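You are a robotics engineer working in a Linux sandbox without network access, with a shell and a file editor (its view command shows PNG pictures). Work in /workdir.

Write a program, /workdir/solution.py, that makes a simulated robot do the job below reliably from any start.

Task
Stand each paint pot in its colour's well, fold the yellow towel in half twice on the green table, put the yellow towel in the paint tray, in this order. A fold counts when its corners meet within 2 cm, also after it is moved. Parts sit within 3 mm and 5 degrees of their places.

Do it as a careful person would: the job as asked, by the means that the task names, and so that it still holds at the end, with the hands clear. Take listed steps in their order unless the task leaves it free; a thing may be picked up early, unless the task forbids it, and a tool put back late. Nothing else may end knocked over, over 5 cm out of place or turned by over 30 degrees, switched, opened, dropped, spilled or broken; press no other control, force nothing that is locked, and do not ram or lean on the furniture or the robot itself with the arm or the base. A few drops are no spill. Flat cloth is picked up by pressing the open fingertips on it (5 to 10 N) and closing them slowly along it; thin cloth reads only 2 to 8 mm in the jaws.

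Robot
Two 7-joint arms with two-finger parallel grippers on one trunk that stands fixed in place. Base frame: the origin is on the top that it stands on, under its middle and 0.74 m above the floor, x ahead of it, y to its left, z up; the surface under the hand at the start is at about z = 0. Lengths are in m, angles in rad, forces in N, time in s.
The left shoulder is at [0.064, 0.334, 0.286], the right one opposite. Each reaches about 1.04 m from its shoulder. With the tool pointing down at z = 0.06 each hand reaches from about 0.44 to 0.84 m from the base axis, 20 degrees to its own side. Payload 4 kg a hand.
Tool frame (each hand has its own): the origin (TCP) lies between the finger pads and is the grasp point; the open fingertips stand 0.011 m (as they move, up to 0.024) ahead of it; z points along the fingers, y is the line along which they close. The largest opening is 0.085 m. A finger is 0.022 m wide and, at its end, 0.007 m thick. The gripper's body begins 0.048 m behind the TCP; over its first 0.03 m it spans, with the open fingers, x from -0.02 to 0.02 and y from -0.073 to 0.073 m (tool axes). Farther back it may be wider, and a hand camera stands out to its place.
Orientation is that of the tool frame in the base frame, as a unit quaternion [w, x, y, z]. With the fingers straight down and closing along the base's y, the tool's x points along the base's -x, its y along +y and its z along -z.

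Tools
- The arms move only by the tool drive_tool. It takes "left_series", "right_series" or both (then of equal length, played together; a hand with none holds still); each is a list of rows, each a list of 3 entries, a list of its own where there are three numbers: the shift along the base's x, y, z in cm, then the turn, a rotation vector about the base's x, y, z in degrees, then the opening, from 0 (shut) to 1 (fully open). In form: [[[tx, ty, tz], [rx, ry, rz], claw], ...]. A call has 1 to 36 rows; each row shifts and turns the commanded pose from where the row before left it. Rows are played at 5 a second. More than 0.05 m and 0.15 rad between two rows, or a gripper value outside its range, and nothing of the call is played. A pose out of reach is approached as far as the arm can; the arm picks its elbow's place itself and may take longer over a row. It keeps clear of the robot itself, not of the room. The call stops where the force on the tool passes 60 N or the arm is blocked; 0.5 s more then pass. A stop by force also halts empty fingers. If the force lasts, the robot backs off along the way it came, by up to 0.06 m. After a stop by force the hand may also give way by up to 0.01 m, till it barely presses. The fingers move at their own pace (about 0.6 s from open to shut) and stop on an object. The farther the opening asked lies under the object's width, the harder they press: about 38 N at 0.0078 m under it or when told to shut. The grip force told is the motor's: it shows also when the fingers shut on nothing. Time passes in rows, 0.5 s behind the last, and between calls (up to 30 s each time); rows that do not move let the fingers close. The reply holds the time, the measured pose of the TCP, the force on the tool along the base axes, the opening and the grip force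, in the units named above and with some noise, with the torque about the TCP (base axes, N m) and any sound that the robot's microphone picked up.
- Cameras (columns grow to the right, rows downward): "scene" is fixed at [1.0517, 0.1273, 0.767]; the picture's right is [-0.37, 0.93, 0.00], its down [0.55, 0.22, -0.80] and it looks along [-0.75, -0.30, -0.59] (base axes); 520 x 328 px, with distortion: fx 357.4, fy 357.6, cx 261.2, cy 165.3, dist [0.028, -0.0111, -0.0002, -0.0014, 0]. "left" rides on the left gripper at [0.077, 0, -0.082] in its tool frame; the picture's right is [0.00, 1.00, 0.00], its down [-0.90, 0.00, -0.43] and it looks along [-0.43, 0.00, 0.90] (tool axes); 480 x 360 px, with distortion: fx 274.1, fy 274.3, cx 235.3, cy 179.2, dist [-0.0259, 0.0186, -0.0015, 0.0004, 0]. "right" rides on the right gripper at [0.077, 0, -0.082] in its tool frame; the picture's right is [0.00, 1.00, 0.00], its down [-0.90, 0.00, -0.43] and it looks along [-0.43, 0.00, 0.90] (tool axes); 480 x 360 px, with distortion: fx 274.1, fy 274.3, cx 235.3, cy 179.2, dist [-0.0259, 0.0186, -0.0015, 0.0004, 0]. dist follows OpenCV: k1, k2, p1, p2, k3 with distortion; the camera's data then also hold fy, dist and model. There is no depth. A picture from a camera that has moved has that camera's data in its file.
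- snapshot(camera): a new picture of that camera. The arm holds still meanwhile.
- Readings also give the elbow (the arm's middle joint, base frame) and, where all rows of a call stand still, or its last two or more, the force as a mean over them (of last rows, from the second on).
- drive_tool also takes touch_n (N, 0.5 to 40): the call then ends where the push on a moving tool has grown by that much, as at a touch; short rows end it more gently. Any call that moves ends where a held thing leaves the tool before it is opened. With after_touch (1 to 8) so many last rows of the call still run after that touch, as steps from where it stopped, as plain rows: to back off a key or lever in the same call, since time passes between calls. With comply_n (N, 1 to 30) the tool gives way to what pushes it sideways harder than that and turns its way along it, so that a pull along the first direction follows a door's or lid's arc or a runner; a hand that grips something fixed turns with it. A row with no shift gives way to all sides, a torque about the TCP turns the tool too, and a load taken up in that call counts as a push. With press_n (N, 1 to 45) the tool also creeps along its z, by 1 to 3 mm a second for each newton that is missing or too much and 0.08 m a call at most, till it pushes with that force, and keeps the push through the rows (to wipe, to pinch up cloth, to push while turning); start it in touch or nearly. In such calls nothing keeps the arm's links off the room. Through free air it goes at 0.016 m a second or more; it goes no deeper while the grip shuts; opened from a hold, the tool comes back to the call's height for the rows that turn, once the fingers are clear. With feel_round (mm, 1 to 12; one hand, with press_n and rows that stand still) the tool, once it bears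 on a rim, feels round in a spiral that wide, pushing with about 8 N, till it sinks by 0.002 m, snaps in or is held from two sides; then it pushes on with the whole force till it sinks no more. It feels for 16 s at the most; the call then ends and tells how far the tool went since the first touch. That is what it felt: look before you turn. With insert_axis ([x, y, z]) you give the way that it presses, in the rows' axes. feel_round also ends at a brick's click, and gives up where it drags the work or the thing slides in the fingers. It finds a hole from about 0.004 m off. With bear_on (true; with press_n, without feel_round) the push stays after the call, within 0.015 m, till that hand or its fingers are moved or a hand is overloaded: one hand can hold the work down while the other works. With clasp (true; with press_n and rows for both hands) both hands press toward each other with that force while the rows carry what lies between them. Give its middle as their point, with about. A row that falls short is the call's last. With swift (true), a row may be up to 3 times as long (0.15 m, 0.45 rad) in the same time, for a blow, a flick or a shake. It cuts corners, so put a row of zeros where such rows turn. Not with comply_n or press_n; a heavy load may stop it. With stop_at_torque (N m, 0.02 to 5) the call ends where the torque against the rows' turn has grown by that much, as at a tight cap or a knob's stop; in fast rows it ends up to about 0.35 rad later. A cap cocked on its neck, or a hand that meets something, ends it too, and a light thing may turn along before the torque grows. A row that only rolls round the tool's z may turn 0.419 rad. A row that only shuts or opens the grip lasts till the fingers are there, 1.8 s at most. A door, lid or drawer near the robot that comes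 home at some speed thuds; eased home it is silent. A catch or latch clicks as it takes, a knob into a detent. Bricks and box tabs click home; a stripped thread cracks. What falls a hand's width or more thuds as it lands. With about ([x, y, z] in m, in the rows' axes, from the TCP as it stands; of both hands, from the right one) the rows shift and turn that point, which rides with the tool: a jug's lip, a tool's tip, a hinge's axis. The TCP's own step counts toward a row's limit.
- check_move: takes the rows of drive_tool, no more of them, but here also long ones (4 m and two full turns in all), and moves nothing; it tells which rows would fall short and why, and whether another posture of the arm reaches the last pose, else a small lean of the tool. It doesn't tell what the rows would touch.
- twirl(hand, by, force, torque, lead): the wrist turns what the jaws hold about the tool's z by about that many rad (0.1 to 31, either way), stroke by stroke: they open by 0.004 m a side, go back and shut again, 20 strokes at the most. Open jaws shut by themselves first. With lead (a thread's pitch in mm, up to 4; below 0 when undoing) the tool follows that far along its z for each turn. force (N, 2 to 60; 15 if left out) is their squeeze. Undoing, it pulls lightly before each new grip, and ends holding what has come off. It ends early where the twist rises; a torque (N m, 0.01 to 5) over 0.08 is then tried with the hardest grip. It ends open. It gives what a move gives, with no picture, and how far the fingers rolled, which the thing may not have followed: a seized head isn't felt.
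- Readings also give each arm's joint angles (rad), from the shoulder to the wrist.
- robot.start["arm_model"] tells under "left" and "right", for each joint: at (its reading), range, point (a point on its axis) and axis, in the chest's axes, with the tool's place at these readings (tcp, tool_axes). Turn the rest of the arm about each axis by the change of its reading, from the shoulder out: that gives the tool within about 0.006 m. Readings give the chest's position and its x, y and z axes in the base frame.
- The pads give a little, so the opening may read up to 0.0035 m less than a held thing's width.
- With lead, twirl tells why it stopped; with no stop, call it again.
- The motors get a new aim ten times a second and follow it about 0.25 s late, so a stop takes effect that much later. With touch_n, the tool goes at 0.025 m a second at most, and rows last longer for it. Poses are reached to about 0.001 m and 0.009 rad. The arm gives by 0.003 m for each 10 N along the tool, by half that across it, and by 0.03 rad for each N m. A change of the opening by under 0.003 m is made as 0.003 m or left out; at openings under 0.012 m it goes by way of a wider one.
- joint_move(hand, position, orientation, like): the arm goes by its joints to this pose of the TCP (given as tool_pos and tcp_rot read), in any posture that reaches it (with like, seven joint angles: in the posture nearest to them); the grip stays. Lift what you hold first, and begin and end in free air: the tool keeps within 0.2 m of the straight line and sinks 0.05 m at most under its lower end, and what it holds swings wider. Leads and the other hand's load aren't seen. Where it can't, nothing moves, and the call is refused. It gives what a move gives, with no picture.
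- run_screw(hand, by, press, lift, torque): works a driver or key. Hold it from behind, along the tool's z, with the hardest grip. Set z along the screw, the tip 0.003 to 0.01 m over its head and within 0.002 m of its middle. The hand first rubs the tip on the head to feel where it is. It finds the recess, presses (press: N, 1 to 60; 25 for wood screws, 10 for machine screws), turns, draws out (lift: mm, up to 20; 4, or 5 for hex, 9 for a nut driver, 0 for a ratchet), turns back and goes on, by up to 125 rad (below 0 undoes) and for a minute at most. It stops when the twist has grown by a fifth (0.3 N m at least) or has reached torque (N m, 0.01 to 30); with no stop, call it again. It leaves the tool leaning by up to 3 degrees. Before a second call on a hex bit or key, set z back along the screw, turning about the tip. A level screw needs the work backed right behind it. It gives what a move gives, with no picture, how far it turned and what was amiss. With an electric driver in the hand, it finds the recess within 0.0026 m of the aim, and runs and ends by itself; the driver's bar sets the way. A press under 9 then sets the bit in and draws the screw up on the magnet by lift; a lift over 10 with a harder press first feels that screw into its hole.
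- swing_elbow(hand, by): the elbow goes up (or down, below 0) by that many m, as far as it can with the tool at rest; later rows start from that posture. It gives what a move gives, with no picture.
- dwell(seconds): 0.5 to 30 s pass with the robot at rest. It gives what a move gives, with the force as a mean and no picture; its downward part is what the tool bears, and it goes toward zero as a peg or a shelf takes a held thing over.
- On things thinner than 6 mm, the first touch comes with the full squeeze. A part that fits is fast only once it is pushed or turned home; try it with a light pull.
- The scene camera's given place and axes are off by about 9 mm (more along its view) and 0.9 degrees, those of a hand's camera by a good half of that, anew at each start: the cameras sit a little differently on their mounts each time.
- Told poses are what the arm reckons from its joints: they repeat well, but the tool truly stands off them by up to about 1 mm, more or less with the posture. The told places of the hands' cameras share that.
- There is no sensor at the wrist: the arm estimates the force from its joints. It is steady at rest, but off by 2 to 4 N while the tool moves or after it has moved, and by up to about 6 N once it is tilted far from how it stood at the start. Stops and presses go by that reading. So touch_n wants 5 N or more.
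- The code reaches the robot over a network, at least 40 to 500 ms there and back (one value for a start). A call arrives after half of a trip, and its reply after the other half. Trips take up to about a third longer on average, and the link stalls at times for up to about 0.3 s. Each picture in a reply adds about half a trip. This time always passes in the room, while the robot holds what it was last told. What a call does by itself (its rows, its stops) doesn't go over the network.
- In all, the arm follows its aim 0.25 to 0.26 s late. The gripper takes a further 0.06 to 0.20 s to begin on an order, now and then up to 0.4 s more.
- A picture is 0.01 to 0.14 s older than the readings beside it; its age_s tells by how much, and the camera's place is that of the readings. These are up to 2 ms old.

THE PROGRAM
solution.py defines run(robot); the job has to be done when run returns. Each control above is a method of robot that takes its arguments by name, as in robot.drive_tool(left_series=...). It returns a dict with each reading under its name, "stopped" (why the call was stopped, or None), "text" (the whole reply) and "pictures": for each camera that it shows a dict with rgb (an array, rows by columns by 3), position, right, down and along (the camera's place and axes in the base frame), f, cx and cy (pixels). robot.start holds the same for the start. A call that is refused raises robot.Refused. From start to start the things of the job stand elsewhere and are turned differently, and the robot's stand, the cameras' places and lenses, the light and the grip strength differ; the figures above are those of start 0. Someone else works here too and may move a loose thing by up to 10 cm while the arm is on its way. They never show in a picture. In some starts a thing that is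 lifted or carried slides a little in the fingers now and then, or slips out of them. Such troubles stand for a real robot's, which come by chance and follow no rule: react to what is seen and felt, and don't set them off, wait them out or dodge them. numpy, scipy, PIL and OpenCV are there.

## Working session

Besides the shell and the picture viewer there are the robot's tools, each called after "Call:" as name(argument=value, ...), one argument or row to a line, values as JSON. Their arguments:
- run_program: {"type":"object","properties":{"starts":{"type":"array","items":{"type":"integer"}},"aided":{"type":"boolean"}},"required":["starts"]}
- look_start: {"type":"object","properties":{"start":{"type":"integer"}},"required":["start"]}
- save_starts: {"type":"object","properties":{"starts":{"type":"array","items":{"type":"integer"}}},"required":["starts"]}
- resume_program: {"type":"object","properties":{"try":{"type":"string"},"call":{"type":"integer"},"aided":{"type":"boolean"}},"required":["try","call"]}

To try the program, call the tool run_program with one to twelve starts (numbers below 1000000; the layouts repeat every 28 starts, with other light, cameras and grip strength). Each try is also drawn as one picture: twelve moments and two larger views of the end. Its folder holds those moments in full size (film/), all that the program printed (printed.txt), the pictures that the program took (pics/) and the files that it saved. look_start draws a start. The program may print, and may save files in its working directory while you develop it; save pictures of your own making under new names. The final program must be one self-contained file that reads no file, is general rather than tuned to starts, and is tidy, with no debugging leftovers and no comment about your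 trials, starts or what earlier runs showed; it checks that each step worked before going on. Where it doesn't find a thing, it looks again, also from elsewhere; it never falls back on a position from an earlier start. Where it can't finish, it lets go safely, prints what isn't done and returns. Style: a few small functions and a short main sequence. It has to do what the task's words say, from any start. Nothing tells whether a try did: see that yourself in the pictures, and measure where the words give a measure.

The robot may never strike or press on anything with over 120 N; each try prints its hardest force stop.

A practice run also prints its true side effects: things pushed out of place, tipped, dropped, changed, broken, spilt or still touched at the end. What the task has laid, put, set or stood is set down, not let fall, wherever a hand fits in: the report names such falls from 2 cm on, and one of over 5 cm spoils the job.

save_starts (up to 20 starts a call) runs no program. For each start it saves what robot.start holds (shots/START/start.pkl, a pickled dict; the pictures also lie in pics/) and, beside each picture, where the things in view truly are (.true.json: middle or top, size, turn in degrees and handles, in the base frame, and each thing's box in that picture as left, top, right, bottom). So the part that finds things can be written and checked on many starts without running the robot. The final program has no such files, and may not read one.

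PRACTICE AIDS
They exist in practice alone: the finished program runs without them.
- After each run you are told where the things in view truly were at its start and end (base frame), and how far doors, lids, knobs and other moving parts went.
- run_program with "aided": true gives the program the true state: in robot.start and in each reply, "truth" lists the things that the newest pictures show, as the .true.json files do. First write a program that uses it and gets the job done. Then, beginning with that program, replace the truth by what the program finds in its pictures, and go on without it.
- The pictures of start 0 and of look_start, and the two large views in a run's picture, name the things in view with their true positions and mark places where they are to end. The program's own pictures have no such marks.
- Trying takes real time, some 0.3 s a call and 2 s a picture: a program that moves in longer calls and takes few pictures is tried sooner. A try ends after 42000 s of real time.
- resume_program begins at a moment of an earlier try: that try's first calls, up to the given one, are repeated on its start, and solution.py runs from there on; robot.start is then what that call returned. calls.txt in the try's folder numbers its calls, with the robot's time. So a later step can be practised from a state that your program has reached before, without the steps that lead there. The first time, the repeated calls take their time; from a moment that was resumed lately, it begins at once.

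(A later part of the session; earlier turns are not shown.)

```bash
cd /workdir; cat dev/p2_vision.py; cat dev/p5_main.py
```

```text
# ---------------------------------------------------------------- pictures

# A colour is [log red/green, log green/blue, log brightness], balanced so that the table has TABLE_COLOUR.
TABLE_COLOUR, WOOD_COLOUR = np.array([-0.31, 0.10, 0.0]), np.array([0.11, 0.30, 0.6])
CLOTH_YELLOW, CLOTH_WHITE = np.array([0.08, 0.72, 0.4]), np.array([0.0, 0.03, 0.5])
UP = np.array([0.0, 0.0, 1.0])


def raised(xy, z):
    xy = np.asarray(xy, float)
    return np.concatenate([xy, np.broadcast_to(z, xy.shape[:-1])[..., None]], -1)


def colour_gap(a, b):
    return np.sqrt((a - b) ** 2 @ np.float32([1, 1, 0.09]))


def is_green(colours):
    return distance(colours[..., :2], TABLE_COLOUR[:2]) < 0.13


def is_yellow(colours):
    return (colours[..., 0] > -0.11) & (colours[..., 1] > 0.4)


def largest_patch(mask):
    labels, _ = ndimage.label(mask)
    return ndimage.binary_fill_holes(labels == 1 + np.argmax(np.bincount(labels.ravel(), minlength=2)[1:]))


def crossing(eye_a, a, eye_b, b):
    """By how much two lines of sight miss each other, and the point between them."""
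    rays = unit(np.array([a - eye_a, b - eye_b]))
    lengths = np.linalg.lstsq(np.c_[rays[0], -rays[1]], eye_b - eye_a, rcond=1e-2)[0]
    ends = np.array([eye_a, eye_b]) + lengths[:, None] * rays
    return distance(*ends), ends.mean(0)


class Picture:
    """A picture with its camera; mount corrects the camera's told place (m) and axes (rad), in its own axes."""

    def __init__(self, data, mount=np.zeros(6), hidden=(), balance=(0, 0, 5)):
        self.data, self.rgb = data, data["rgb"].astype(np.float32)
        self.focal, self.centre = np.array([data["f"], data["fy"]]), np.array([data["cx"], data["cy"]])
        self.remount(mount)
        light = np.log(cv2.GaussianBlur(self.rgb, (0, 0), 0.6) + 8)
        colours = np.stack([light[..., 0] - light[..., 1], light[..., 1] - light[..., 2], light.max(-1)], -1)
        reddish, yellowish, bright = colours.transpose(2, 0, 1)
        green = (reddish < 0) & (yellowish - reddish > 0.2) & (yellowish + reddish < 0.3) & (bright > 3.9)
        self.balance = np.median(colours[green], 0) - TABLE_COLOUR if green.mean() > 0.05 else np.array(balance)
        self.colours = (colours - self.balance).astype(np.float32)
        self.clear = np.ones(self.rgb.shape[:2], np.float32)
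        self.hide(hidden)

    def remount(self, mount):
        told = np.array([self.data[name] for name in ("right", "down", "along")], float)
        self.axes = Rotation.from_rotvec(mount[3:]).as_matrix() @ told
        self.position = self.data["position"] + mount[:3] @ told
        return self

    def hide(self, bodies):
        """Leaves out what lies behind these convex bodies, each given by its corner points."""
        for points in bodies:
            self.clear[self.shadow(points)] = 0

    def shadow(self, points):
        """The pixels that a convex body covers."""
        mask = np.zeros(self.clear.shape, np.uint8)
        points = points[(points - self.position) @ self.axes[2] > 0.01]
        if len(points) > 2:
            cv2.fillConvexPoly(mask, cv2.convexHull(np.int32(self.pixels(points) * 8)), 1, shift=3)
        return mask > 0

    def pixels(self, points):
        local = (points - self.position) @ self.axes.T
        flat = local[..., :2] / np.maximum(local[..., 2:], 1e-3)
        spread = np.minimum(np.sum(flat ** 2, -1, keepdims=True), 1.6)
        k1, k2, p1, p2, _ = self.data["dist"]
        flat = flat * (1 + k1 * spread + k2 * spread ** 2 + 2 * flat @ [[p2], [p1]]) + spread * [p2, p1]
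        return np.clip(flat * self.focal + self.centre, -1e4, 1e4)

    def on_level(self, pixels, z):
        """Where the rays through these pixels meet the height z."""
        lens = np.array([[self.focal[0], 0, self.centre[0]], [0, self.focal[1], self.centre[1]], [0, 0, 1]])
        flat = cv2.undistortPoints(np.reshape(pixels, (-1, 1, 2)).astype(float), lens, np.array(self.data["dist"]))
        rays = raised(flat.reshape(np.shape(pixels)), 1.0) @ self.axes
        return self.position[:2] + rays[..., :2] * (self.position[2] - z) / np.maximum(-rays[..., 2:], 1e-3)

    @staticmethod
    def read(image, pixels):
        flat = np.float32(pixels).reshape(len(pixels), -1, 2)
        values = cv2.remap(image, flat[..., 0], flat[..., 1], cv2.INTER_LINEAR)
        return values.reshape(pixels.shape[:-1] + image.shape[2:])

    def look_at(self, points):
        """The colours at these points, and whether they are in view."""
        pixels = self.pixels(points)
        return self.read(self.colours, pixels), self.read(self.clear, pixels) > 0.99

    def edge_marks(self, points, tangents, reach):
        """The nearest strong edge across each point's tangent: its pixel, its normal, and if it is in view."""
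        pixels = self.pixels(points)
        normals = left_of(unit(self.pixels(points + 1e-3 * tangents) - pixels))
        steps = np.arange(-reach - 1.5, reach + 1.6, 0.5)
        across = pixels[:, None] + steps[:, None] * normals[:, None]
        profile = self.read(self.rgb, across)
        slopes = profile[:, 4:] - profile[:, :-4]
        strength = np.linalg.norm(slopes - 0.6 * slopes.mean(-1, keepdims=True), axis=-1)
        nearness = np.exp(-0.5 * (steps[3:-3] / reach) ** 2)
        best = np.argmax(strength[:, 1:-1] * nearness, 1) + 1
        before, peak, after = (strength[np.arange(len(best)), best + k] for k in (-1, 0, 1))
        offset = steps[best + 2] + np.clip(0.25 * (before - after) / np.minimum(before + after - 2 * peak, -1e-3),
                                           -0.5, 0.5)
        offset[peak < 5] = np.nan
        return pixels + offset[:, None] * normals, normals, self.read(self.clear, across).min(1) > 0.99


def fit_edges(model, guess, spread, reaches):
    """Fits the numbers of a model to the edges in pictures; also gives the share of edges met, and their count.

    model(numbers) lists a picture, edge points, their tangents and which of them face the camera, for each view."""
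    numbers, guess = np.array(guess, float), np.array(guess, float)
    for reach in reaches:
        marks = []
        for picture, points, tangents, facing in model(numbers):
            pixels, normals, in_view = picture.edge_marks(points, tangents, reach)
            marks.append((pixels, normals, in_view & facing))

        def misses(values):
            return np.concatenate([np.sum((view[0].pixels(view[1][used]) - pixels[used]) * normals[used], -1)
                                   for view, (pixels, normals, used) in zip(model(values), marks)])

        def costs(scaled):
            missed = np.nan_to_num(misses(guess + scaled * spread)) / (0.2 * reach)
            return np.r_[np.sign(missed) * np.sqrt(np.log1p(missed ** 2)), scaled]

        numbers = guess + spread * least_squares(costs, (numbers - guess) / spread, method="lm", max_nfev=150).x
    missed = np.abs(misses(numbers))
    return numbers, np.sum(missed < 1.0) / max(len(missed), 1), len(missed)


def plan_grid(area, step):
    """Points of a rectangle in its own axes."""
    counts = np.round(area.half / step).astype(int)
    return np.mgrid[-counts[0]:counts[0] + 1, -counts[1]:counts[1] + 1].transpose(1, 2, 0) * step


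def best_match(picture, evidence, template, size, z, around, yaws, step):
    """The rectangle of the given half size, near the middle of around, where evidence fits a template best."""
    shape = Rectangle([0, 0], 0, np.add(size, 0.03))
    pattern, found = np.float32(template(plan_grid(shape, step))), []
    for yaw in yaws:
        area = Rectangle(around.middle, yaw, shape.half + around.half)
        grid = plan_grid(area, step)
        colours, seen = picture.look_at(raised(area.world(grid), z))
        scores = cv2.matchTemplate(np.float32(evidence(colours) * seen[..., None]), pattern, cv2.TM_CCORR)
        corner = np.unravel_index(np.argmax(scores), scores.shape)
        middle = grid[tuple(np.add(corner, np.array(pattern.shape[:2]) // 2))]
        found.append((scores.max() / np.abs(pattern).sum(), Rectangle(area.world(middle), wrap(yaw), size)))
    return max(found, key=lambda match: match[0])


# ---------------------------------------------------------------- table, tray and pots

TABLE_HALF, TRAY_HALF, TRAY_TOP, TRAY_FLOOR = (0.34, 0.59), (0.175, 0.136), 0.026, 0.005
WELLS = np.array([[0.038 * (k - 4), -0.101] for k in range(9)])
LABELS, LABEL_HALF, WELL_RADIUS = WELLS * [1, 0] + [0, -0.1275], np.array([0.01395, 0.0064]), 0.0164
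POT_HEIGHT, LID_HEIGHT, LID_RADIUS, BODY_RADIUS, CHAMFER = 0.047, 0.0105, 0.0167, 0.0159, 0.0025


def find_table(picture):
    """The table, its x pointing from the robot's stand to its front edge."""
    def green(colours):
        return np.where(is_green(colours), 1.0, -0.1)[..., None]

    def template(grid):
        return Rectangle([0, 0], 0, TABLE_HALF).depth(grid)[..., None] > 0

    _, rough = best_match(picture, green, template, TABLE_HALF, 0, Rectangle([0.2, 0], 0, [0.5, 0.5]),
                          range(-90, 90, 5), 0.015)
    return best_match(picture, green, template, TABLE_HALF, 0, Rectangle(rough.middle, 0, [0.04, 0.04]),
                      rough.yaw + np.arange(-4, 4.1, 0.5), 0.005)


def find_tray(picture, around, yaws, step, seated):
    """The tray: wood with a row of dark wells, green all round it and nowhere in it; pots may hide the seated wells."""
    def wood_and_green(colours):
        tint = np.exp(-(distance(colours[..., :2], WOOD_COLOUR[:2]) / 0.22) ** 2)
        wood = np.clip(2 * tint, 0, 1) * np.clip((colours[..., 2] - 0.05) / 0.2, 0, 1)
        return np.stack([2 * wood - 1, 2.0 * is_green(colours) - 1], -1)

    def template(grid):
        depth = Rectangle([0, 0], 0, TRAY_HALF).depth(grid)
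        in_well = distance(grid[..., None, :], WELLS).min(-1) < WELL_RADIUS
        hidden = distance(grid[..., None, :], WELLS[list(seated)]).min(-1, initial=1) < 0.025
        return np.stack([np.select([hidden, in_well, depth > 0.05, depth > 0], [0, -3.0, 0.2, 0.7], -0.5),
                         np.select([hidden, depth > 0.05, depth > 0], [0, -0.2, -0.7], 0.7)], -1)

    return best_match(picture, wood_and_green, template, TRAY_HALF, TRAY_TOP, around, yaws, step)


def sides_of(half, count):
    """Points along the four sides of a rectangle about the origin, and their outward normals."""
    normals = np.repeat(direction(np.arange(0, 360, 90)), count, 0)
    return (normals + left_of(normals) * np.tile(np.linspace(-0.7, 0.7, count), 4)[:, None]) * half, normals


def tray_edges(picture, place, seated=()):
    """Outline, labels and empty wells of a tray that stands at [x, y, yaw], and the lids of the pots in it."""
    tray, ring = Rectangle(place[:2], place[2], TRAY_HALF), direction(np.arange(0, 360, 15))
    label, label_normals = sides_of(LABEL_HALF, 3)
    shapes = [(*sides_of(tray.half, 16), TRAY_TOP)] + [(middle + label, label_normals, TRAY_TOP) for middle in LABELS]
    shapes += [(well + LID_RADIUS * ring[3::6], ring[3::6], TRAY_FLOOR + POT_HEIGHT) if number in seated
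               else (well + WELL_RADIUS * ring, ring, TRAY_TOP) for number, well in enumerate(WELLS)]
    points = np.vstack([raised(tray.world(xy), z) for xy, _, z in shapes])
    normals = raised(np.vstack([normals for _, normals, _ in shapes]) @ tray.axes, 0)
    sight = picture.position - points
    facing = (np.sum(sight * normals, -1) < 0) | (np.arange(len(points)) >= len(shapes[0][0]))
    for rise in (0.009, 0.018, 0.026):
        passing = tray.local(points + sight * rise / sight[:, 2:])
        facing &= (distance(passing[:, None], WELLS[list(seated)]).min(1, initial=1) > 0.02) | (points[:, 2] > TRAY_TOP)
    return picture, points, np.cross(UP, normals), facing


class Pot:
    """A pot's middle and its axis, which points from the foot to the lid."""

    def __init__(self, middle, axis=UP):
        self.middle, self.axis = np.array(middle, float), unit(np.array(axis, float))
        self.across = unit(np.cross(self.axis, [0.6, 0.48, 0.64]))

    def ring(self, count):
        turns = direction(np.arange(count) * 360 / count)
        return turns @ [self.across, np.cross(self.axis, self.across)]

    def rim(self, height, radius, outward):
        return self.middle + (height - POT_HEIGHT / 2) * self.axis + radius * outward

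    def hull(self, margin=0.0):
        return np.vstack([self.rim(height, radius + margin, self.ring(16)) for height, radius in (
            (-margin, BODY_RADIUS), (POT_HEIGHT - LID_HEIGHT, LID_RADIUS), (POT_HEIGHT + margin, LID_RADIUS))])

    def balls(self):
        return balls_along(self.rim(0.012, 0, 0), self.rim(0.035, 0, 0), 2, 0.02)

    def edges(self, picture, hidden_below=-1.0, steepest=2.5):
        """The rims of lid and foot, and the two sides of lid and body as the camera sees them."""
        ring, eye = self.ring(36), picture.position - self.middle
        above, level = eye @ self.axis, np.cross(np.cross(self.axis, eye), self.axis)
        side_on, lean = abs(above) < steepest * np.linalg.norm(level), BODY_RADIUS / max(np.linalg.norm(level), 0.02)
        near_side = (ring @ eye > LID_RADIUS) & side_on
        grazed = [lean * unit(level) + way * np.sqrt(1 - lean ** 2) * np.cross(self.axis, unit(level)) for way in (1, -1)]
        sides = [self.rim(height, BODY_RADIUS if height < 0.035 else LID_RADIUS, outward)
                 for outward in grazed for height in (*np.linspace(0.005, 0.029, 7), 0.04, 0.042, 0.044)]
        points = np.vstack([self.rim(POT_HEIGHT, LID_RADIUS, ring), self.rim(POT_HEIGHT - LID_HEIGHT, LID_RADIUS, ring),
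                            self.rim(CHAMFER, BODY_RADIUS, ring), sides])
        facing = np.r_[near_side | (above > POT_HEIGHT / 2), near_side, near_side | (above < -POT_HEIGHT / 2),
                       np.full(len(sides), side_on)]
        tangents = np.vstack([np.cross(self.axis, ring)] * 3 + [np.tile(self.axis, (len(sides), 1))])
        return picture, points, tangents, facing & (points[:, 2] > hidden_below)


def upright(xy):
    return Pot(raised(xy, POT_HEIGHT / 2))


def pot_masks(picture, palette):
    """For each pot the pixels of its colour: all of them, and those that wood or towel explain less well."""
    shades = [palette, palette * [0.6, 0.6, 1], palette * [0.62, 0.62, 1] - [0.03, 0, 0.5], palette - [0, 0, 0.6]]

    def gaps_to(colours):
        return np.array([colour_gap(picture.colours, np.float32(colour)) for colour in colours])

    gaps = np.min([gaps_to(shade) for shade in shades], 0)
    ground = gaps_to([TABLE_COLOUR, TABLE_COLOUR - [0, 0, 0.6], CLOTH_WHITE]).min(0)
    loose = (gaps == gaps.min(0)) & (gaps < np.minimum(ground, 0.4)) & (picture.clear > 0)
    strict = loose & (gaps < gaps_to([WOOD_COLOUR, WOOD_COLOUR - [0, 0, 0.5], CLOTH_YELLOW]).min(0) - 0.03)
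    return np.stack([loose, strict], 1)


def overlap(picture, masks, pot):
    """How well a pot's outline covers the pixels of its colour round about, from 0 to 1."""
    outline, nearby = picture.shadow(pot.hull()), picture.shadow(pot.hull(0.012))
    in_view = outline & (picture.clear > 0)
    return max(np.sum(mask & outline) / max(np.sum(in_view | (mask & nearby)), 0.7 * outline.sum(), 1)
               for mask in masks)


def colour_patches(picture, masks, table):
    """Middles of the patches in the masks that lie on the table and are about as large as a pot."""
    patches = []
    for mask in masks:
        solid = cv2.morphologyEx(cv2.morphologyEx(np.uint8(mask), cv2.MORPH_CLOSE, None), cv2.MORPH_OPEN, None)
        _, _, stats, centres = cv2.connectedComponentsWithStats(solid)
        middles = raised(picture.on_level(centres, POT_HEIGHT / 2), POT_HEIGHT / 2)
        sizes = stats[:, cv2.CC_STAT_AREA] * (distance(middles, picture.position) / picture.focal[0]) ** 2
        patches += [middle for middle in middles[(sizes > 0.0005) & (sizes < 0.004) & (table.depth(middles) > 0)]
                    if all(distance(middle, known) > 0.006 for known in patches)]
    return patches


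def fit_pot(views, make, guess, spread, play=0.008, hidden_below=-1.0):
    """Fits make(numbers), a pot, to pictures with their masks; gives a score from 0 to 1 and the pot."""
    scale = views[0][0].focal[0] / distance(make(np.array(guess)).middle, views[0][0].position)
    numbers, share, count = fit_edges(lambda values: [make(values).edges(view[0], hidden_below) for view in views],
                                      guess, np.array(spread), np.maximum(np.array([play, 0.003, 0.001]) * scale, 2))
    return share * (count > 15) * np.mean([overlap(*view, make(numbers)) for view in views]), make(numbers)


def best_of(matches):
    return max([(0.0, None), *matches], key=lambda match: match[0])


def standing_pot(picture, masks, table):
    return best_of(fit_pot([(picture, masks)], upright, middle[:2], [0.01] * 2)
                   for middle in colour_patches(picture, masks, table))


def fallen_pot(views, middle):
    """The pot near middle, in whichever way it lies, that two views show."""
    def turned_from(axis):
        start = Pot(middle, axis)
        return lambda numbers: Pot(middle + numbers[:3], axis + numbers[3:] @ start.ring(4)[:2])

    return best_of(fit_pot(views, turned_from(axis), np.zeros(5), [0.008] * 3 + [0.3] * 2)
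                   for axis in [UP, -UP, *raised(direction(np.arange(0, 360, 30)), 0)])


def towel_in_tray(eyes):
    """The towel's outline in the tray's axes, or None where the tray holds no towel."""
    picture = eyes.look(eyes.tray.world([0, -0.01]), 0.36)
    if picture is None:
        raise GiveUp("the towel could not be checked in the tray")
    eyes.follow_tray(picture)
    picture.hide([eyes.well(number).hull(0.004) for number in range(len(WELLS))])
    grid = plan_grid(Rectangle([0, 0], 0, [0.25, 0.16]), CELL) + [0, 0.075]
    colours, seen = picture.look_at(raised(eyes.tray.world(grid), 0.012))
    yellow = ndimage.binary_opening(is_yellow(colours) & (colours[..., 1] > 0.53) & seen, iterations=2)
    outline = Outline(grid, ndimage.binary_closing(yellow, iterations=5), yellow)
    return outline if outline.share > 0.1 and eyes.tray.depth(eyes.tray.world(outline.points.mean(0))) > 0.05 else None


def put_towel_away(arms, eyes):
    """Does whichever step the towel's outline calls for, till it lies folded in the tray."""
    bench = Bench(arms, eyes)
    for _ in range(12):
        try:
            outline = bench.survey()
            bench.folds = max((folds for folds in range(1, bench.folds + 1) if outline.is_folded(folds)), default=0)
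            step = (first_fold, second_fold, into_tray)[bench.folds]
            step(bench, outline)
        except Mishap:
            bench.put_down()
            continue
        outline = towel_in_tray(eyes) if step is into_tray else None
        if outline is not None:
            if 2 * outline.box().half.max() > SIZES[2, 0] + 0.025:
                raise GiveUp("the towel lies in the tray, but no longer neatly folded")
            return
    raise GiveUp("the towel is not folded twice and laid in the tray")


def run(robot):
    arms = Arms(robot)
    eyes = Eyes(arms)
    left_to_do = "the pots and the towel"
    try:
        eyes.survey()
        fill_wells(arms, eyes)
        left_to_do = "the towel"
        put_towel_away(arms, eyes)
    except (GiveUp, robot.Refused) as reason:
        print(f"Not done: {left_to_do}; {reason}.")
    for hand in HANDS if arms.table else ():
        arms.rest(hand)
```

```bash
cd /workdir; cat dev/p4_towel.py | head -290
```

```text
# ---------------------------------------------------------------- the towel: seeing and moving it

# Places on the bench are [u, v]: u runs outward from the table's front edge and v along it, to the robot's left.
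# A hand leans outward about that edge and splays, away from the other hand, along it.

SIZES = np.array([[0.395, 0.295], [0.295, 0.1975], [0.1975, 0.1475]])
CELL, LAYER = 0.002, 0.001
OVERHANGS, GRIP_DEPTH, LEAN, SPLAY = (0.018, 0.018, 0.022), 0.02, 27, 10
PRESS_OPENING, PRESS_FORCE = 0.15, 8
OUTWARD = Rectangle([0, 0], 0, [0, 0])
# The lower half gives way as a fold is laid, and the inner layer of the second fold has the shorter way round.
FOLD_ALLOWANCES = (0.001, 0.004), (-0.005, 0.005)


class Mishap(Exception):
    """A step with the towel has gone wrong and may be tried anew."""


def towel_in(picture, points):
    """For a grid of points: which show the towel, which its white stripes, and which are in view."""
    colours, seen = picture.look_at(points)
    yellow = ndimage.binary_opening(is_yellow(colours) & seen)
    bright = seen & (colours[..., 0] > -0.14) & (colours[..., 2] > -0.25)
    towel = yellow | (bright & ndimage.maximum_filter(yellow, 19))
    return np.array([towel, towel & (colours[..., 1] < 0.3), seen])


class Outline:
    """The towel from above, as the bench's places that it covers."""

    def __init__(self, grid, towel, white):
        covered = largest_patch(towel)
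        self.points, self.white = grid[covered], white[covered]
        self.share = len(self.points) * CELL ** 2 / SIZES[0].prod()

    def pin(self, way, rearmost):
        """A place for a fingertip just inside the farthest point that lies ahead of the rearmost u."""
        point = self.points[np.argmax(self.points @ way - (self.points[:, 0] < rearmost))]
        return point + 0.027 * unit(self.points[distance(self.points, point) < 0.05].mean(0) - point)

    def is_corner(self, point):
        """False where the outline is too blunt for a corner that lies flat."""
        return np.sum(distance(self.points, point) < 0.02) * CELL ** 2 < 0.37 * np.pi * 0.02 ** 2

    def box(self, yaw=0):
        """The smallest rectangle round the towel, its x axis near yaw."""
        turn = cv2.minAreaRect(np.float32(self.points))[2]
        frame = Rectangle([0, 0], yaw + (turn - yaw + 45) % 90 - 45, [0, 0])
        low, high = frame.local(self.points).min(0), frame.local(self.points).max(0)
        return Rectangle(frame.world((low + high) / 2), wrap(frame.yaw), (high - low + CELL) / 2)

    def hem(self, yaws):
        """The box behind the longest straight side that runs along the stripes and faces one of these ways, or None."""
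        found = []
        for yaw in yaws:
            frame = Rectangle([0, 0], yaw, [0, 0])
            x, y = frame.local(self.points).T
            rim = y[x > x.max() - 0.01]
            if np.ptp(rim) > 0.2:
                near = (x > x.max() - 0.1) & (y > rim.min()) & (y < rim.max())
                bands, white = np.int32((x.max() - x[near]) / 0.004), self.white[near]
                stripes = np.bincount(bands, white) / np.maximum(np.bincount(bands), 1)
                if stripes[bands].var() > 0.4 * white.var() and near.sum() * CELL ** 2 > 0.09 * np.ptp(rim):
                    middle = frame.world([x.max() - 0.1, (rim.min() + rim.max()) / 2])
                    found.append((len(rim), Rectangle(middle, wrap(yaw), [0.1, np.ptp(rim) / 2])))
        return best_of(found)[1]

    def end(self, box):
        """The left and the right corner at the end of a box."""
        points = box.local(self.points)
        points = points[points[:, 0] > points[:, 0].max() - 0.14]
        return box.world([points[np.argmax(points @ [1.5, SIDE[hand]])] for hand in HANDS])

    def corner(self, way):
        """Where the two sides meet that face the signs of way, and how far the cloth falls short of that."""
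        points = self.points * way
        tip = points[np.argmax(points.sum(1))]
        corner = np.array([points[np.abs(tip[1 - k] - points[:, 1 - k] - 0.035) < 0.015, k].max(initial=tip[k])
                           for k in (0, 1)])
        return (corner + CELL / 2) * way, distance(points, corner).min()

    def overhang(self, v):
        return self.points[np.abs(self.points[:, 1] - v) < 0.008, 0].max(initial=-1) + CELL / 2

    def has_clean_hem(self, box):
        """True if the end of the box is a short side of the towel with nothing of it tucked away."""
        corners = self.end(box)
        hem = Rectangle(corners.mean(0), heading(corners[0] - corners[1]) - 90, [0, 0]).local(self.points)[:, 0]
        whole = self.white[hem > -0.025].mean() < 0.03 or self.white[hem > -0.007].mean() > 0.5
        return whole and all(map(self.is_corner, corners)) and abs(distance(*corners) - SIZES[0, 1] + 0.003) < 0.012

    def is_folded(self, folds, slack=0.016):
        """True if the towel fills a rectangle of the size that so many folds leave."""
        size = np.sort(2 * self.box().half)[::-1]
        return np.abs(size - SIZES[folds]).max() < slack and self.share * 2 ** folds > 0.92


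class Bench:
    """The stretch of the table's front edge where both hands work on the towel."""

    def __init__(self, arms, eyes):
        self.arms, self.eyes = arms, eyes
        self.edge = Rectangle(arms.table.world([TABLE_HALF[0], 0]), arms.table.yaw, [0, 0])
        self.edge.middle = self.edge.world([0, -self.edge.middle[1] / self.edge.axes[1, 1]])
        self.edge.middle = self.edge.world([0, self.beside_tray(0.19)])
        rim = raised(eyes.tray.corners(), TRAY_TOP / 2)
        arms.things["tray"] = balls_along(rim, np.roll(rim, 1, 0), 18, 0.012).reshape(-1, 4)
        self.towel_v = self.edge.local(arms.things.pop("towel")).mean(0)[1]
        self.folds = self.hangs = self.hems = 0
        self.cameras, self.depths = dict(SIDE), np.full(2, GRIP_DEPTH)

    def beside_tray(self, radius):
        """The v nearest to 0 that is this far from the tray."""
        side, sides = np.sign(self.arms.table.local(self.eyes.tray.middle)[1]), self.edge.local(self.eyes.tray.corners())
        return side * min((side * sides[:, 1]).min() - radius, 0)

    def poses(self, hand, tips, leans, splays, opening=0.0):
        """Poses with the fingertips' middle at [u, v, z] that close across the table's edge."""
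        tips, yaw = np.asarray(tips, float), self.edge.yaw - 90 * self.cameras[hand]
        leans, tilts = np.broadcast_arrays(np.atleast_1d(leans), -splays * SIDE[hand] * self.cameras[hand])
        turns = Rotation.from_rotvec(leans[:, None] * raised(self.edge.axes[1], 0), degrees=True).as_matrix()
        angles = tool_angles(turns @ tool_axes(np.outer(tilts, [0, 0, 0, 0, 1, 0]) + [0, 0, 0, yaw, 0, 0]), yaw)
        places = np.broadcast_to(raised(self.edge.world(tips[..., :2]), tips[..., 2]), angles.shape)
        return with_tips_at(np.c_[places, angles], opening)

    def spare_wrists(self, u, v):
        """Has the cameras outside the hands, but for the one whose last joint would be near its end at [u, v]."""
        self.cameras = dict(SIDE)
        twists = {hand: abs(self.arms.twist(hand, self.poses(hand, [u, v + SIDE[hand] * 0.08, 0], 0, 0)[0]))
                  for hand in HANDS}
        if max(twists.values()) > 135:
            self.cameras[max(twists, key=twists.get)] *= -1

    def stances(self, tips, lean, splay=SPLAY, opening=0.0):
        """For the left and right fingertips' places, the nearest lean and splay that the arms have room for."""
        changes, choices = np.mgrid[-60:61:5, -15:41:5].reshape(2, -1).T, []
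        for hand, place in zip(HANDS, tips):
            poses = self.poses(hand, place, *(changes + [lean, splay]).T, opening)
            lack = np.maximum(0.004 - self.arms.room(hand, poses, opening, other=False), 0)
            costs = np.sum(changes ** 2, 1) + 1e6 * lack
            best = np.argsort(costs)[:90]
            choices.append((costs[best], arm_balls(hand, poses[best], opening), changes[best] + [lean, splay]))
        costs, balls, stances = zip(*choices)
        costs = costs[0][:, None] + costs[1] + 2e5 * np.maximum(0.012 - ball_gap(balls[0][:, None], balls[1]), 0)
        return np.array([stance[k] for stance, k in zip(stances, np.unravel_index(np.argmin(costs), costs.shape))])

    def pair(self, tips, lean, splay=SPLAY, opening=0.0):
        return {hand: self.poses(hand, place, *stance, opening)[0]
                for hand, place, stance in zip(HANDS, tips, self.stances(tips, lean, splay, opening))}

    def tips(self, hand):
        return np.r_[self.edge.local(self.arms.tips(hand)), self.arms.tips(hand)[2]]

    def go(self, goals, opening):
        """Takes both empty hands to their goals, together if there is room for that."""
        arms = self.arms
        paths = {hand: arms.route(hand, goal, 0.12) for hand, goal in goals.items()}
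        if all(path is not None for path in paths.values()):
            count = max(map(len, paths.values()))
            paths = {hand: path[np.minimum(np.arange(count), len(path) - 1)] for hand, path in paths.items()}
            if arms.pair_room(paths) > 0 and not arms.play(paths, dict.fromkeys(HANDS, opening)):
                return
        for attempt in range(3):
            for hand in HANDS * (attempt == 2):
                arms.rest(hand)
            if not any([arms.travel(hand, goal, opening, 0.12) for hand, goal in goals.items()]):
                return
        raise Mishap("the hands found no way to the towel")

    def move(self, stops, step=0.04, **options):
        """Moves both hands along straight lines."""
        paths = self.arms.straight(stops, step)
        stopped = "no room for the hands" if self.arms.pair_room(paths) < -0.012 else self.arms.play(paths, **options)
        if stopped:
            raise Mishap(stopped)

    def abreast(self, u, v, z):
        """Places for the fingertips either side of this one, as far apart as they are."""
        half = distance(*[self.tips(hand)[:2] for hand in HANDS]) / 2
        return [[u, v + SIDE[hand] * half, z] for hand in HANDS]

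    def lead(self, *stops, step=0.04):
        """Leads the hands abreast through stops of [u, v, z, lean]."""
        pairs = [self.pair(self.abreast(*stop[:3]), stop[3]) for stop in stops]
        self.move({hand: [pair[hand] for pair in pairs] for hand in HANDS}, step)

    def views(self, grid, z=0.002, hidden=()):
        views = [self.eyes.picture(hand) for hand in HANDS]
        for picture in views:
            picture.hide(hidden)
        return [towel_in(picture, raised(self.edge.world(grid), z)) for picture in views]

    def grid(self, v):
        return plan_grid(Rectangle([0, 0], 0, [0.3, 0.37]), CELL) + [-0.18, v]

    def look_down(self, v):
        """Takes the hands over the bench so that each camera looks in from its side."""
        self.cameras = dict(SIDE)
        goals = self.pair([[-0.11, v + SIDE[hand] * 0.155, 0.28] for hand in HANDS], 10, 0, 1.0)
        for hand, goal in goals.items():
            goal[3] += np.clip(self.arms.twist(hand, goal), -140, 140) - self.arms.twist(hand, goal)
        self.go(goals, 1.0)
        for hand in HANDS:
            self.arms.untwist(hand)

    def survey(self):
        """The towel's outline, each half from the hand camera on its side."""
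        tray = [np.vstack([raised(self.eyes.tray.corners(), z) for z in (0, TRAY_FLOOR + POT_HEIGHT)])]
        for _ in range(3):
            v, grid = self.towel_v, self.grid(self.towel_v)
            self.look_down(v)
            left, right = self.views(grid, hidden=tray)
            outline = Outline(grid, *np.where(left[2] & ((grid[..., 1] > v) | ~right[2]), left, right)[:2])
            if outline.share < 0.08:
                self.eyes.note_towel(self.eyes.picture("scene"))
                seen = self.edge.local(self.arms.things.pop("towel"))
            else:
                seen = outline.points
            if len(seen):
                self.towel_v = (seen[:, 1].min() + seen[:, 1].max()) / 2
            if outline.share >= 0.08 and abs(self.towel_v - v) < 0.085:
                return outline
        raise GiveUp("the towel was not found on the table")

    def stroke_poses(self, hand, stroke, other):
        """The ways for a hand to lead its fingertips through rows of [u, v, turn], leaning off the other and the trunk."""
        arms, apart = self.arms, (stroke - other)[:, :2] @ self.edge.axes
        tips = raised(self.edge.world(stroke[:, :2]), 0.005 + finger_length(PRESS_OPENING) - TIP)
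        asides = sum(unit(away) * np.clip(rate * (0.21 - np.linalg.norm(away, axis=1, keepdims=True)), 0, 20)
                     for away, rate in ((apart, 130), (tips[:, :2], 200)))
        ways = [np.array([arms.unwound(hand, arms.leaning(hand, place, yaw + turn, aside))
                          for place, turn, aside in zip(tips, stroke[:, 2], asides)]) for yaw in range(0, 360, 30)]
        for poses in ways:  # a leaning fingertip bears on its corner
            poses[:, 2] += 0.01 * np.linalg.norm(tool_axes(poses)[:, :2, 2], axis=1)
        return [poses for poses in ways if np.abs(np.diff(poses[:, 3])).max() < 90
                and arms.room(hand, poses, PRESS_OPENING, other=False).min() > 0]

    def slide(self, strokes):
        """Presses the left and the right fingertips on the towel and draws them along; False if they have no room."""
        arms, strokes = self.arms, np.array(strokes, float)
        counts = np.abs(np.diff(strokes, axis=1) / [0.09, 0.09, 15]).max((0, 2)).astype(int) + 1
        strokes = np.array([np.vstack([stroke[:1], *map(arms.line, stroke, stroke[1:], counts)]) for stroke in strokes])
        ways = map(self.stroke_poses, HANDS, strokes, strokes[::-1])
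        pairs = [(arms.room(HANDS[0], left, PRESS_OPENING, other=right).min(), dict(zip(HANDS, (left, right))))
                 for left, right in product(*ways)]
        if all(room < -0.006 for room, _ in pairs):
            return False
        _, paths = min(pairs, key=lambda pair: -300 * min(pair[0], 0.01) + sum(
            abs(path[0, 3] - arms.pose(hand)[3]) / 90 for hand, path in pair[1].items()))
        self.go({hand: at_height(path[0], 0.11) for hand, path in paths.items()}, PRESS_OPENING)
        self.move({hand: path[:1] for hand, path in paths.items()}, 0.025)
        arms.play({hand: np.array([arms.pose(hand)] * 3) for hand in HANDS}, press_n=PRESS_FORCE)
        rows = arms.straight({hand: path[1:] + (arms.pose(hand) - path[0]) * [0, 0, 1, 0, 0, 0]
                              for hand, path in paths.items()}, 0.025)
        for _ in range(3):
            if not arms.play(rows, press_n=PRESS_FORCE):
                break
            rows = arms.straight({hand: [at_height(path[-1], arms.pose(hand)[2])] for hand, path in paths.items()}, 0.025)
        self.lift_off(0)
        self.towel_v = strokes[:, -1, 1].mean()
        return True

    def lift_off(self, way):
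        """Raises the hands from the towel, slanting outward (way 1) or inward (-1)."""
        steps = np.c_[np.outer([0.022, 0.04, 0.04], way * self.edge.axes[0]), [0.004, 0.025, 0.08], np.zeros((3, 3))]
        stops = {hand: self.arms.pose(hand) + steps for hand in HANDS}
        for first in range(3):
            if not self.arms.play(self.arms.straight({hand: stops[hand][first:] for hand in HANDS}, 0.025)):
                break

    def shift(self, box, places):
        """Slides the towel as a whole, from its box through places of [u, v, yaw] for that box."""
        places, (length, width) = np.array([box.place(), *places]), box.half - [0.05, 0.02]
        ahead, aside = min(length, 0.078), min(width, 0.078)
        for pins in ([[length - 0.025, width], [length - 0.025, -width]], [[0, width], [0, -width]],
                     [[-ahead, aside], [ahead, -aside]], [[ahead, aside], [-ahead, -aside]]):
            strokes = np.array([[np.r_[Rectangle(place[:2], place[2], box.half).world(pin), place[2] - box.yaw]
                                 for place in places] for pin in pins])
            strokes = strokes[np.argsort(-strokes[:, 0, 1])]
            abreast = np.abs(heading(strokes[0] - strokes[1]) - 90).max() < 62
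            if abreast and strokes[..., 0].max() < -0.018 and self.slide(strokes):
                self.hems += places[-1, 2] - box.yaw
                return
        raise Mishap("the hands have no room to slide the towel")

    def scoop_rows(self, hand, v, overhang, lean, splay):
        """Poses and openings that take the outer finger down past the hem, in under it and up, and then shut."""
        outward, beyond = direction(-lean), max(overhang, OVERHANGS[0]) + 0.01
```

```bash
cd /workdir; cat dev/p4_towel.py | tail -n +291
```

```text
        droop = max(0.003 * (overhang / 0.022) ** 2, 1.5 * (OVERHANGS[0] - overhang))
        top = 2 ** self.folds * LAYER + 0.004 + 0.011 * abs(np.sin(np.radians(splay)))
        low = max(-droop - 0.018 * outward[0], top + 0.003 + FULL_GAP * outward[1])
        under = max(overhang - 0.004 + (low + droop) * np.tan(np.radians(lean)), 0.005)
        rows = [(beyond, 0.05, 1), (beyond, low, 1), (under, low, 1), (0.005, top, 1)]
        rows += [(0.005, top, opening) for opening in np.linspace(1, 0, 10)[1:]]
        middles = [(np.array([u, z]) - opening * FULL_GAP / 2 * outward, opening) for u, z, opening in rows]
        return np.array([self.arms.unwound(hand, self.poses(hand, [u, v, z], lean, splay, opening)[0])
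                         for (u, z), opening in middles])

    def scoop(self, outline, inset, bound_for=(-0.25, 0)):
        """Grips the side of the towel that hangs over the table's edge, this far in from its corners."""
        self.spare_wrists(*bound_for)
        places = outline.end(OUTWARD)[:, 1] + [-inset, inset]
        overhangs = np.array([outline.overhang(v) for v in places])
        self.depths = np.maximum(overhangs, 0.015) - 0.002
        stances = self.stances([[-0.005, v, 0.06] for v in places], LEAN, SPLAY, 1.0)
        rows = {hand: self.scoop_rows(hand, v, overhang, *stance)
                for hand, v, overhang, stance in zip(HANDS, places, overhangs, stances)}
        self.go({hand: poses[0] for hand, poses in rows.items()}, 1.0)
        self.move({hand: poses[1:2] for hand, poses in rows.items()}, 0.025)
        self.move({hand: poses[2:4] for hand, poses in rows.items()}, 0.007)
        openings = np.r_[np.linspace(1, 0, 10)[1:], 0, 0, 0]
        self.arms.play({hand: np.vstack([poses[3:], poses[-1], poses[-1]]) for hand, poses in rows.items()},
                       dict.fromkeys(HANDS, openings))
        self.check_grip()

    def holding(self):
        return [self.arms.opening[hand] == 0 and 0.0008 < self.arms.gap(hand) < 0.016 for hand in HANDS]

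    def check_grip(self):
        if not all(self.holding()):
            raise Mishap("the towel is not in both hands")

    def release(self, way):
        """Lets go so that the gripped hem falls outward (way 1) or inward (-1)."""
        self.arms.play({hand: np.array([lifted(self.arms.pose(hand), 0.002)] * 2) for hand in HANDS},
                       dict.fromkeys(HANDS, 0.3))
        self.lift_off(way)

    def put_down(self):
        """Lays whatever the hands still hold on the bench."""
        if any(self.holding()) and min(self.tips(hand)[2] for hand in HANDS) > 0.02:
            for stop in [(-0.16, 0, max(self.tips(HANDS[0])[2], 0.25), 0), (-0.25, 0, 0.025, 0)] * 2:
                with suppress(Mishap):
                    self.lead(stop)
            self.towel_v = 0
        self.release(0)

    def corners_ahead(self, way, beyond=0.015):
        """The corners that lie on the table ahead of the hands, and by how much the worse one is turned in."""
        grid, corners = self.grid(0), []
        for hand, (towel, white, _) in zip(HANDS, self.views(grid)):
            outline = Outline(grid, towel & (way * (grid[..., 0] - self.tips(hand)[0]) > beyond), white)
            if outline.share < 0.003:
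                raise Mishap("the towel's lower half is not where it should be")
            corners.append(outline.corner(np.array([way, SIDE[hand]])))
        return np.array([corner for corner, _ in corners]), max(missing for _, missing in corners)

    def lead_to(self, corners, way, lean, short=0.0, z=0.01):
        """Brings the held corners onto these, or to a height a little short of them."""
        hem = Rectangle(corners.mean(0), heading(corners[0] - corners[1]) - 90, [0, 0])
        places = np.array(self.abreast(*FOLD_ALLOWANCES[self.folds], 0))[:, :2]
        tips = raised(hem.world(places - way * np.outer(self.depths + short, [1, 0])), z + self.folds * LAYER)
        self.move({hand: [pose] for hand, pose in self.pair(tips, lean).items()}, 0.015)
        self.check_grip()


# ---------------------------------------------------------------- the towel: spreading, folding and putting away

def pin_choices(bench, outline, headings):
    """Places for both hands near the towel's ends that face these ways; the later ones are less exact."""
    for choice in range(12):
        ways = direction(np.array(headings) + bench.arms.random.normal(0, 4 * choice, 2))
        yield np.array([outline.pin(way, 0.012 * choice - 0.41) for way in ways])


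def pull_apart(bench, outline, way, turn):
    """Draws two opposite ends of the towel as far apart as its diagonal is long, turning it by about so much."""
    corners = np.array([[-way * 0.125, 0.178], [way * 0.125, -0.178]])
    after = Rectangle([-0.165, bench.beside_tray(0.255)], heading(corners[0]), [0, 0])
    for pins in pin_choices(bench, outline, heading(corners) - turn):
        before = Rectangle(pins.mean(0), heading(pins[0] - pins[1]), [0, 0])
        hanging = np.mean(after.world(before.local(outline.points))[:, 0] > 0)
        if hanging < 0.2 and bench.slide(raised(np.stack([pins, after.middle + corners], 1), 0)):
            return


def draw_over_edge(bench, outline):
    """Pushes the towel by its rear corners till it hangs from the table's edge, and draws it back up."""
    ahead = max(np.ptp(outline.points[:, 0]) - 0.33, 0)
    for pins in pin_choices(bench, outline, (135, -135)):
        pins += ahead * unit(outline.points.mean(0) - pins)
        sides = bench.beside_tray(0.255) + np.clip(distance(*pins) / 2 + 0.008, 0.08, 0.182) * np.array([1, -1])
        if bench.slide([[[*pin, 0], [-0.024, v, 0], [-0.29, v, 0]] for pin, v in zip(pins, sides)]):
            return


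def haul_in(bench, outline):
    """Draws what hangs over the table's edge back onto the table; gives the outline."""
    for _ in range(4):
        over = outline.points[outline.points[:, 0] > -0.004, 1]
        if len(over) == 0 or np.ptp(over) < 0.14:
            break
        middle, half = (over.min() + over.max()) / 2, np.ptp(over) / 2
        if not bench.slide([[[-0.035, middle + side, 0], [-0.115, bench.beside_tray(half + 0.04) + side, 0]]
                            for side in (half - 0.02, 0.02 - half)]):
            break
        outline = bench.survey()
    return outline


def turning(bench, box, length):
    """Places that turn a box towards the table's edge, about the middle of a towel of this length behind its end."""
    radius = np.hypot(length / 2, box.half[1])
    spot = [-min(radius, 0.21), bench.beside_tray(radius + 0.01)]
    return [[*spot + (length / 2 - box.half[0]) * direction(yaw), yaw]
            for yaw in box.yaw - np.clip(box.yaw, -103, 103) * np.linspace(0, 1, 8)]


def front_of(outline, box):
    """The towel's farthest places outward, a little in from either corner at the end of a box."""
    return np.array([[outline.overhang(v), v] for v in outline.end(box)[:, 1] + [-0.025, 0.025]])


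def push_to_edge(bench, box, front):
    """Slides the towel till the places at its front lie just over the table's edge."""
    box = Rectangle(box.middle, heading(front[0] - front[1]) - 90, box.half)
    u, v = box.local(front).mean(0)
    bench.shift(box, [[OVERHANGS[bench.folds] - u, -v, 0]])


def offer_hem(bench, outline, hem):
    """Slides a hem of the open towel just over the table's edge; gives the outline and whether the hem is clean."""
    unrolled = np.zeros((2, 2))
    for _ in range(5):
        yaw, clean = 0, outline.has_clean_hem(hem)
        if abs(hem.yaw) > 25:
            places = turning(bench, hem, SIZES[0, 0])
            yaw = places[-1][2]
            bench.shift(hem, places)
        else:
            push_to_edge(bench, hem, front_of(outline, hem) + unrolled)
        outline = bench.survey()
        overhangs = front_of(outline, OUTWARD)[:, 0]
        if abs(hem.yaw) < 12 and 0.008 < overhangs.min() and 0.012 < overhangs.max() < 0.025:
            return outline, clean
        if abs(hem.yaw) < 25:  # a corner that has gone too far hangs down and ends at the edge
            unrolled[:, 0] = (unrolled[:, 0] + 0.007 * (overhangs < 0.008)) * (overhangs > 0.002)
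        outline = haul_in(bench, outline)
        hem = outline.hem(yaw + np.arange(-30, 31, 2))
        if hem is None:
            break
    raise Mishap("the hem does not come to the table's edge")


def spread(bench, outline):
    """Spreads the towel till a hem lies straight and can be offered to the hands."""
    for passes in range(6):
        outline = haul_in(bench, outline)
        hem = outline.hem(range(-30, 31, 2)) or outline.hem(range(-100 - 20 * passes, 101 + 20 * passes, 2))
        if hem is not None:
            with suppress(Mishap):
                return offer_hem(bench, outline, hem)
            outline = haul_in(bench, bench.survey())
        pull_apart(bench, outline, -(-1) ** passes, -70 if outline.share < 0.35 and passes % 2 == 0 else 0)
        draw_over_edge(bench, bench.survey())
        outline = bench.survey()
    raise Mishap("the towel does not spread")


def bring_to_edge(bench, outline, yaw):
    """Slides the side of the folded towel that faces yaw just over the table's edge; gives the outline."""
    overhang, full_length = OVERHANGS[bench.folds], SIZES[bench.folds, 0] + 2 * CELL
    for _ in range(7):
        box = outline.box(yaw)
        yaw, front = 0, front_of(outline, box)
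        if abs(box.yaw) > 25:
            places = turning(bench, box, 2 * box.half[0])
            yaw = places[-1][2]
            bench.shift(box, places + [[overhang - box.half[0], 0, 0]] * int(abs(yaw) < 1))
        elif abs(front[:, 1].mean()) < 0.02 and np.abs(front[:, 0] - overhang).max() < 0.0055:
            return outline
        elif (front[:, 0].max() > 0 and front[:, 0].min() < 0.012
              and box.middle[0] - box.half[0] > overhang - full_length + 0.006):
            bench.shift(box, [[overhang - full_length + box.half[0], 0, 0]])  # the rest hangs out of sight
        else:
            push_to_edge(bench, box, front)
        outline = bench.survey()
    raise Mishap("the towel does not come to the table's edge")


def fold_forward(bench, corners):
    """Lays the held hem on the other one; where that is dragged along, lifts more cloth and lays it anew."""
    for attempt in range(3):
        bench.lead_to(corners, 1, 10, 0.065, 0.102 + 0.012 * attempt)
        aim, _ = bench.corners_ahead(1)
        bench.lead_to(aim, 1, LEAN)
        dragged = np.maximum(bench.corners_ahead(1, -0.015)[0] - aim, 0) * [1, 0]
        if dragged.max() < 0.011 + 0.002 * attempt:
            bench.folds, bench.hems = 1, 0
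            return bench.release(1)
        corners = aim + dragged
    raise Mishap("the hems do not meet")


def first_fold(bench, outline):
    """Takes the towel by a hem, lets it hang, draws it back onto the table and folds it forward if it is smooth."""
    outline, clean = spread(bench, outline)
    bench.scoop(outline, 0.03)
    free = SIZES[0, 0] - GRIP_DEPTH
    bench.lead((0, 0, 0.05, LEAN / 2))
    for _ in range(2):
        bench.lead((-0.03, 0, 0.7 * free, 0), (0, 0, free + 0.01, 0), (0.035, 0, free, 0), (0.035, 0, free - 0.06, 0))
        bench.lead((-0.12, 0, 0.26, 0), (-0.29, 0, 0.19, 10), (-0.27, 0, 0.145, 10), (-0.19, 0, 0.13, 10),
                   (-0.125, 0, 0.085, 10))
        bench.hangs += 1
        if not clean and bench.hangs < 6:
            break
        corners, missing = bench.corners_ahead(1)
        flaw = max(missing, abs(distance(*corners) - SIZES[0, 1]), abs(corners[:, 0].mean() + 0.036) - 0.008)
        if flaw < 0.011 + 0.0015 * bench.hangs:
            return fold_forward(bench, corners)
    raise Mishap("the towel is not smooth yet and has to be taken by its other hem")


def second_fold(bench, outline):
    """Turns the towel so that its hems lie to the left, and folds the side at the table's edge backward."""
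    bench.scoop(bring_to_edge(bench, outline, bench.hems - 90), 0.015)
    bench.lead((0.01, 0, 0.04, LEAN), (0.03, 0, 0.11, 10), (-0.03, 0, 0.115, 0), (-0.095, 0, 0.08, 0), step=0.025)
    bench.lead_to(bench.corners_ahead(-1)[0], -1, -4)
    bench.folds = 2
    bench.release(-1)


def into_tray(bench, outline):
    """Turns the hems to the table's edge, carries the towel by them and lays it along the tray."""
    (u, v), free = bench.edge.local(bench.eyes.tray.world([0, 0.02])), SIZES[2, 0] - GRIP_DEPTH
    bench.scoop(bring_to_edge(bench, outline, bench.hems), 0.015, (u - 0.1, v))
    end = u + SIZES[2, 0] / 2 - GRIP_DEPTH
    bench.lead((0, 0, 0.05, LEAN / 2), (-0.04, 0, 0.15, 0),
               *np.linspace((-0.08, 0, 0.25, 0), (end - free - 0.02, v, 0.25, 0), 5), step=0.03)
    bench.check_grip()
    bench.lead((end - free - 0.02, v, free + 0.03, 0), (end - free + 0.04, v, free - 0.02, 0),
               (end - 0.05, v, 0.07, 15), (end, v, 0.018, LEAN), step=0.025)
    bench.release(1)
```

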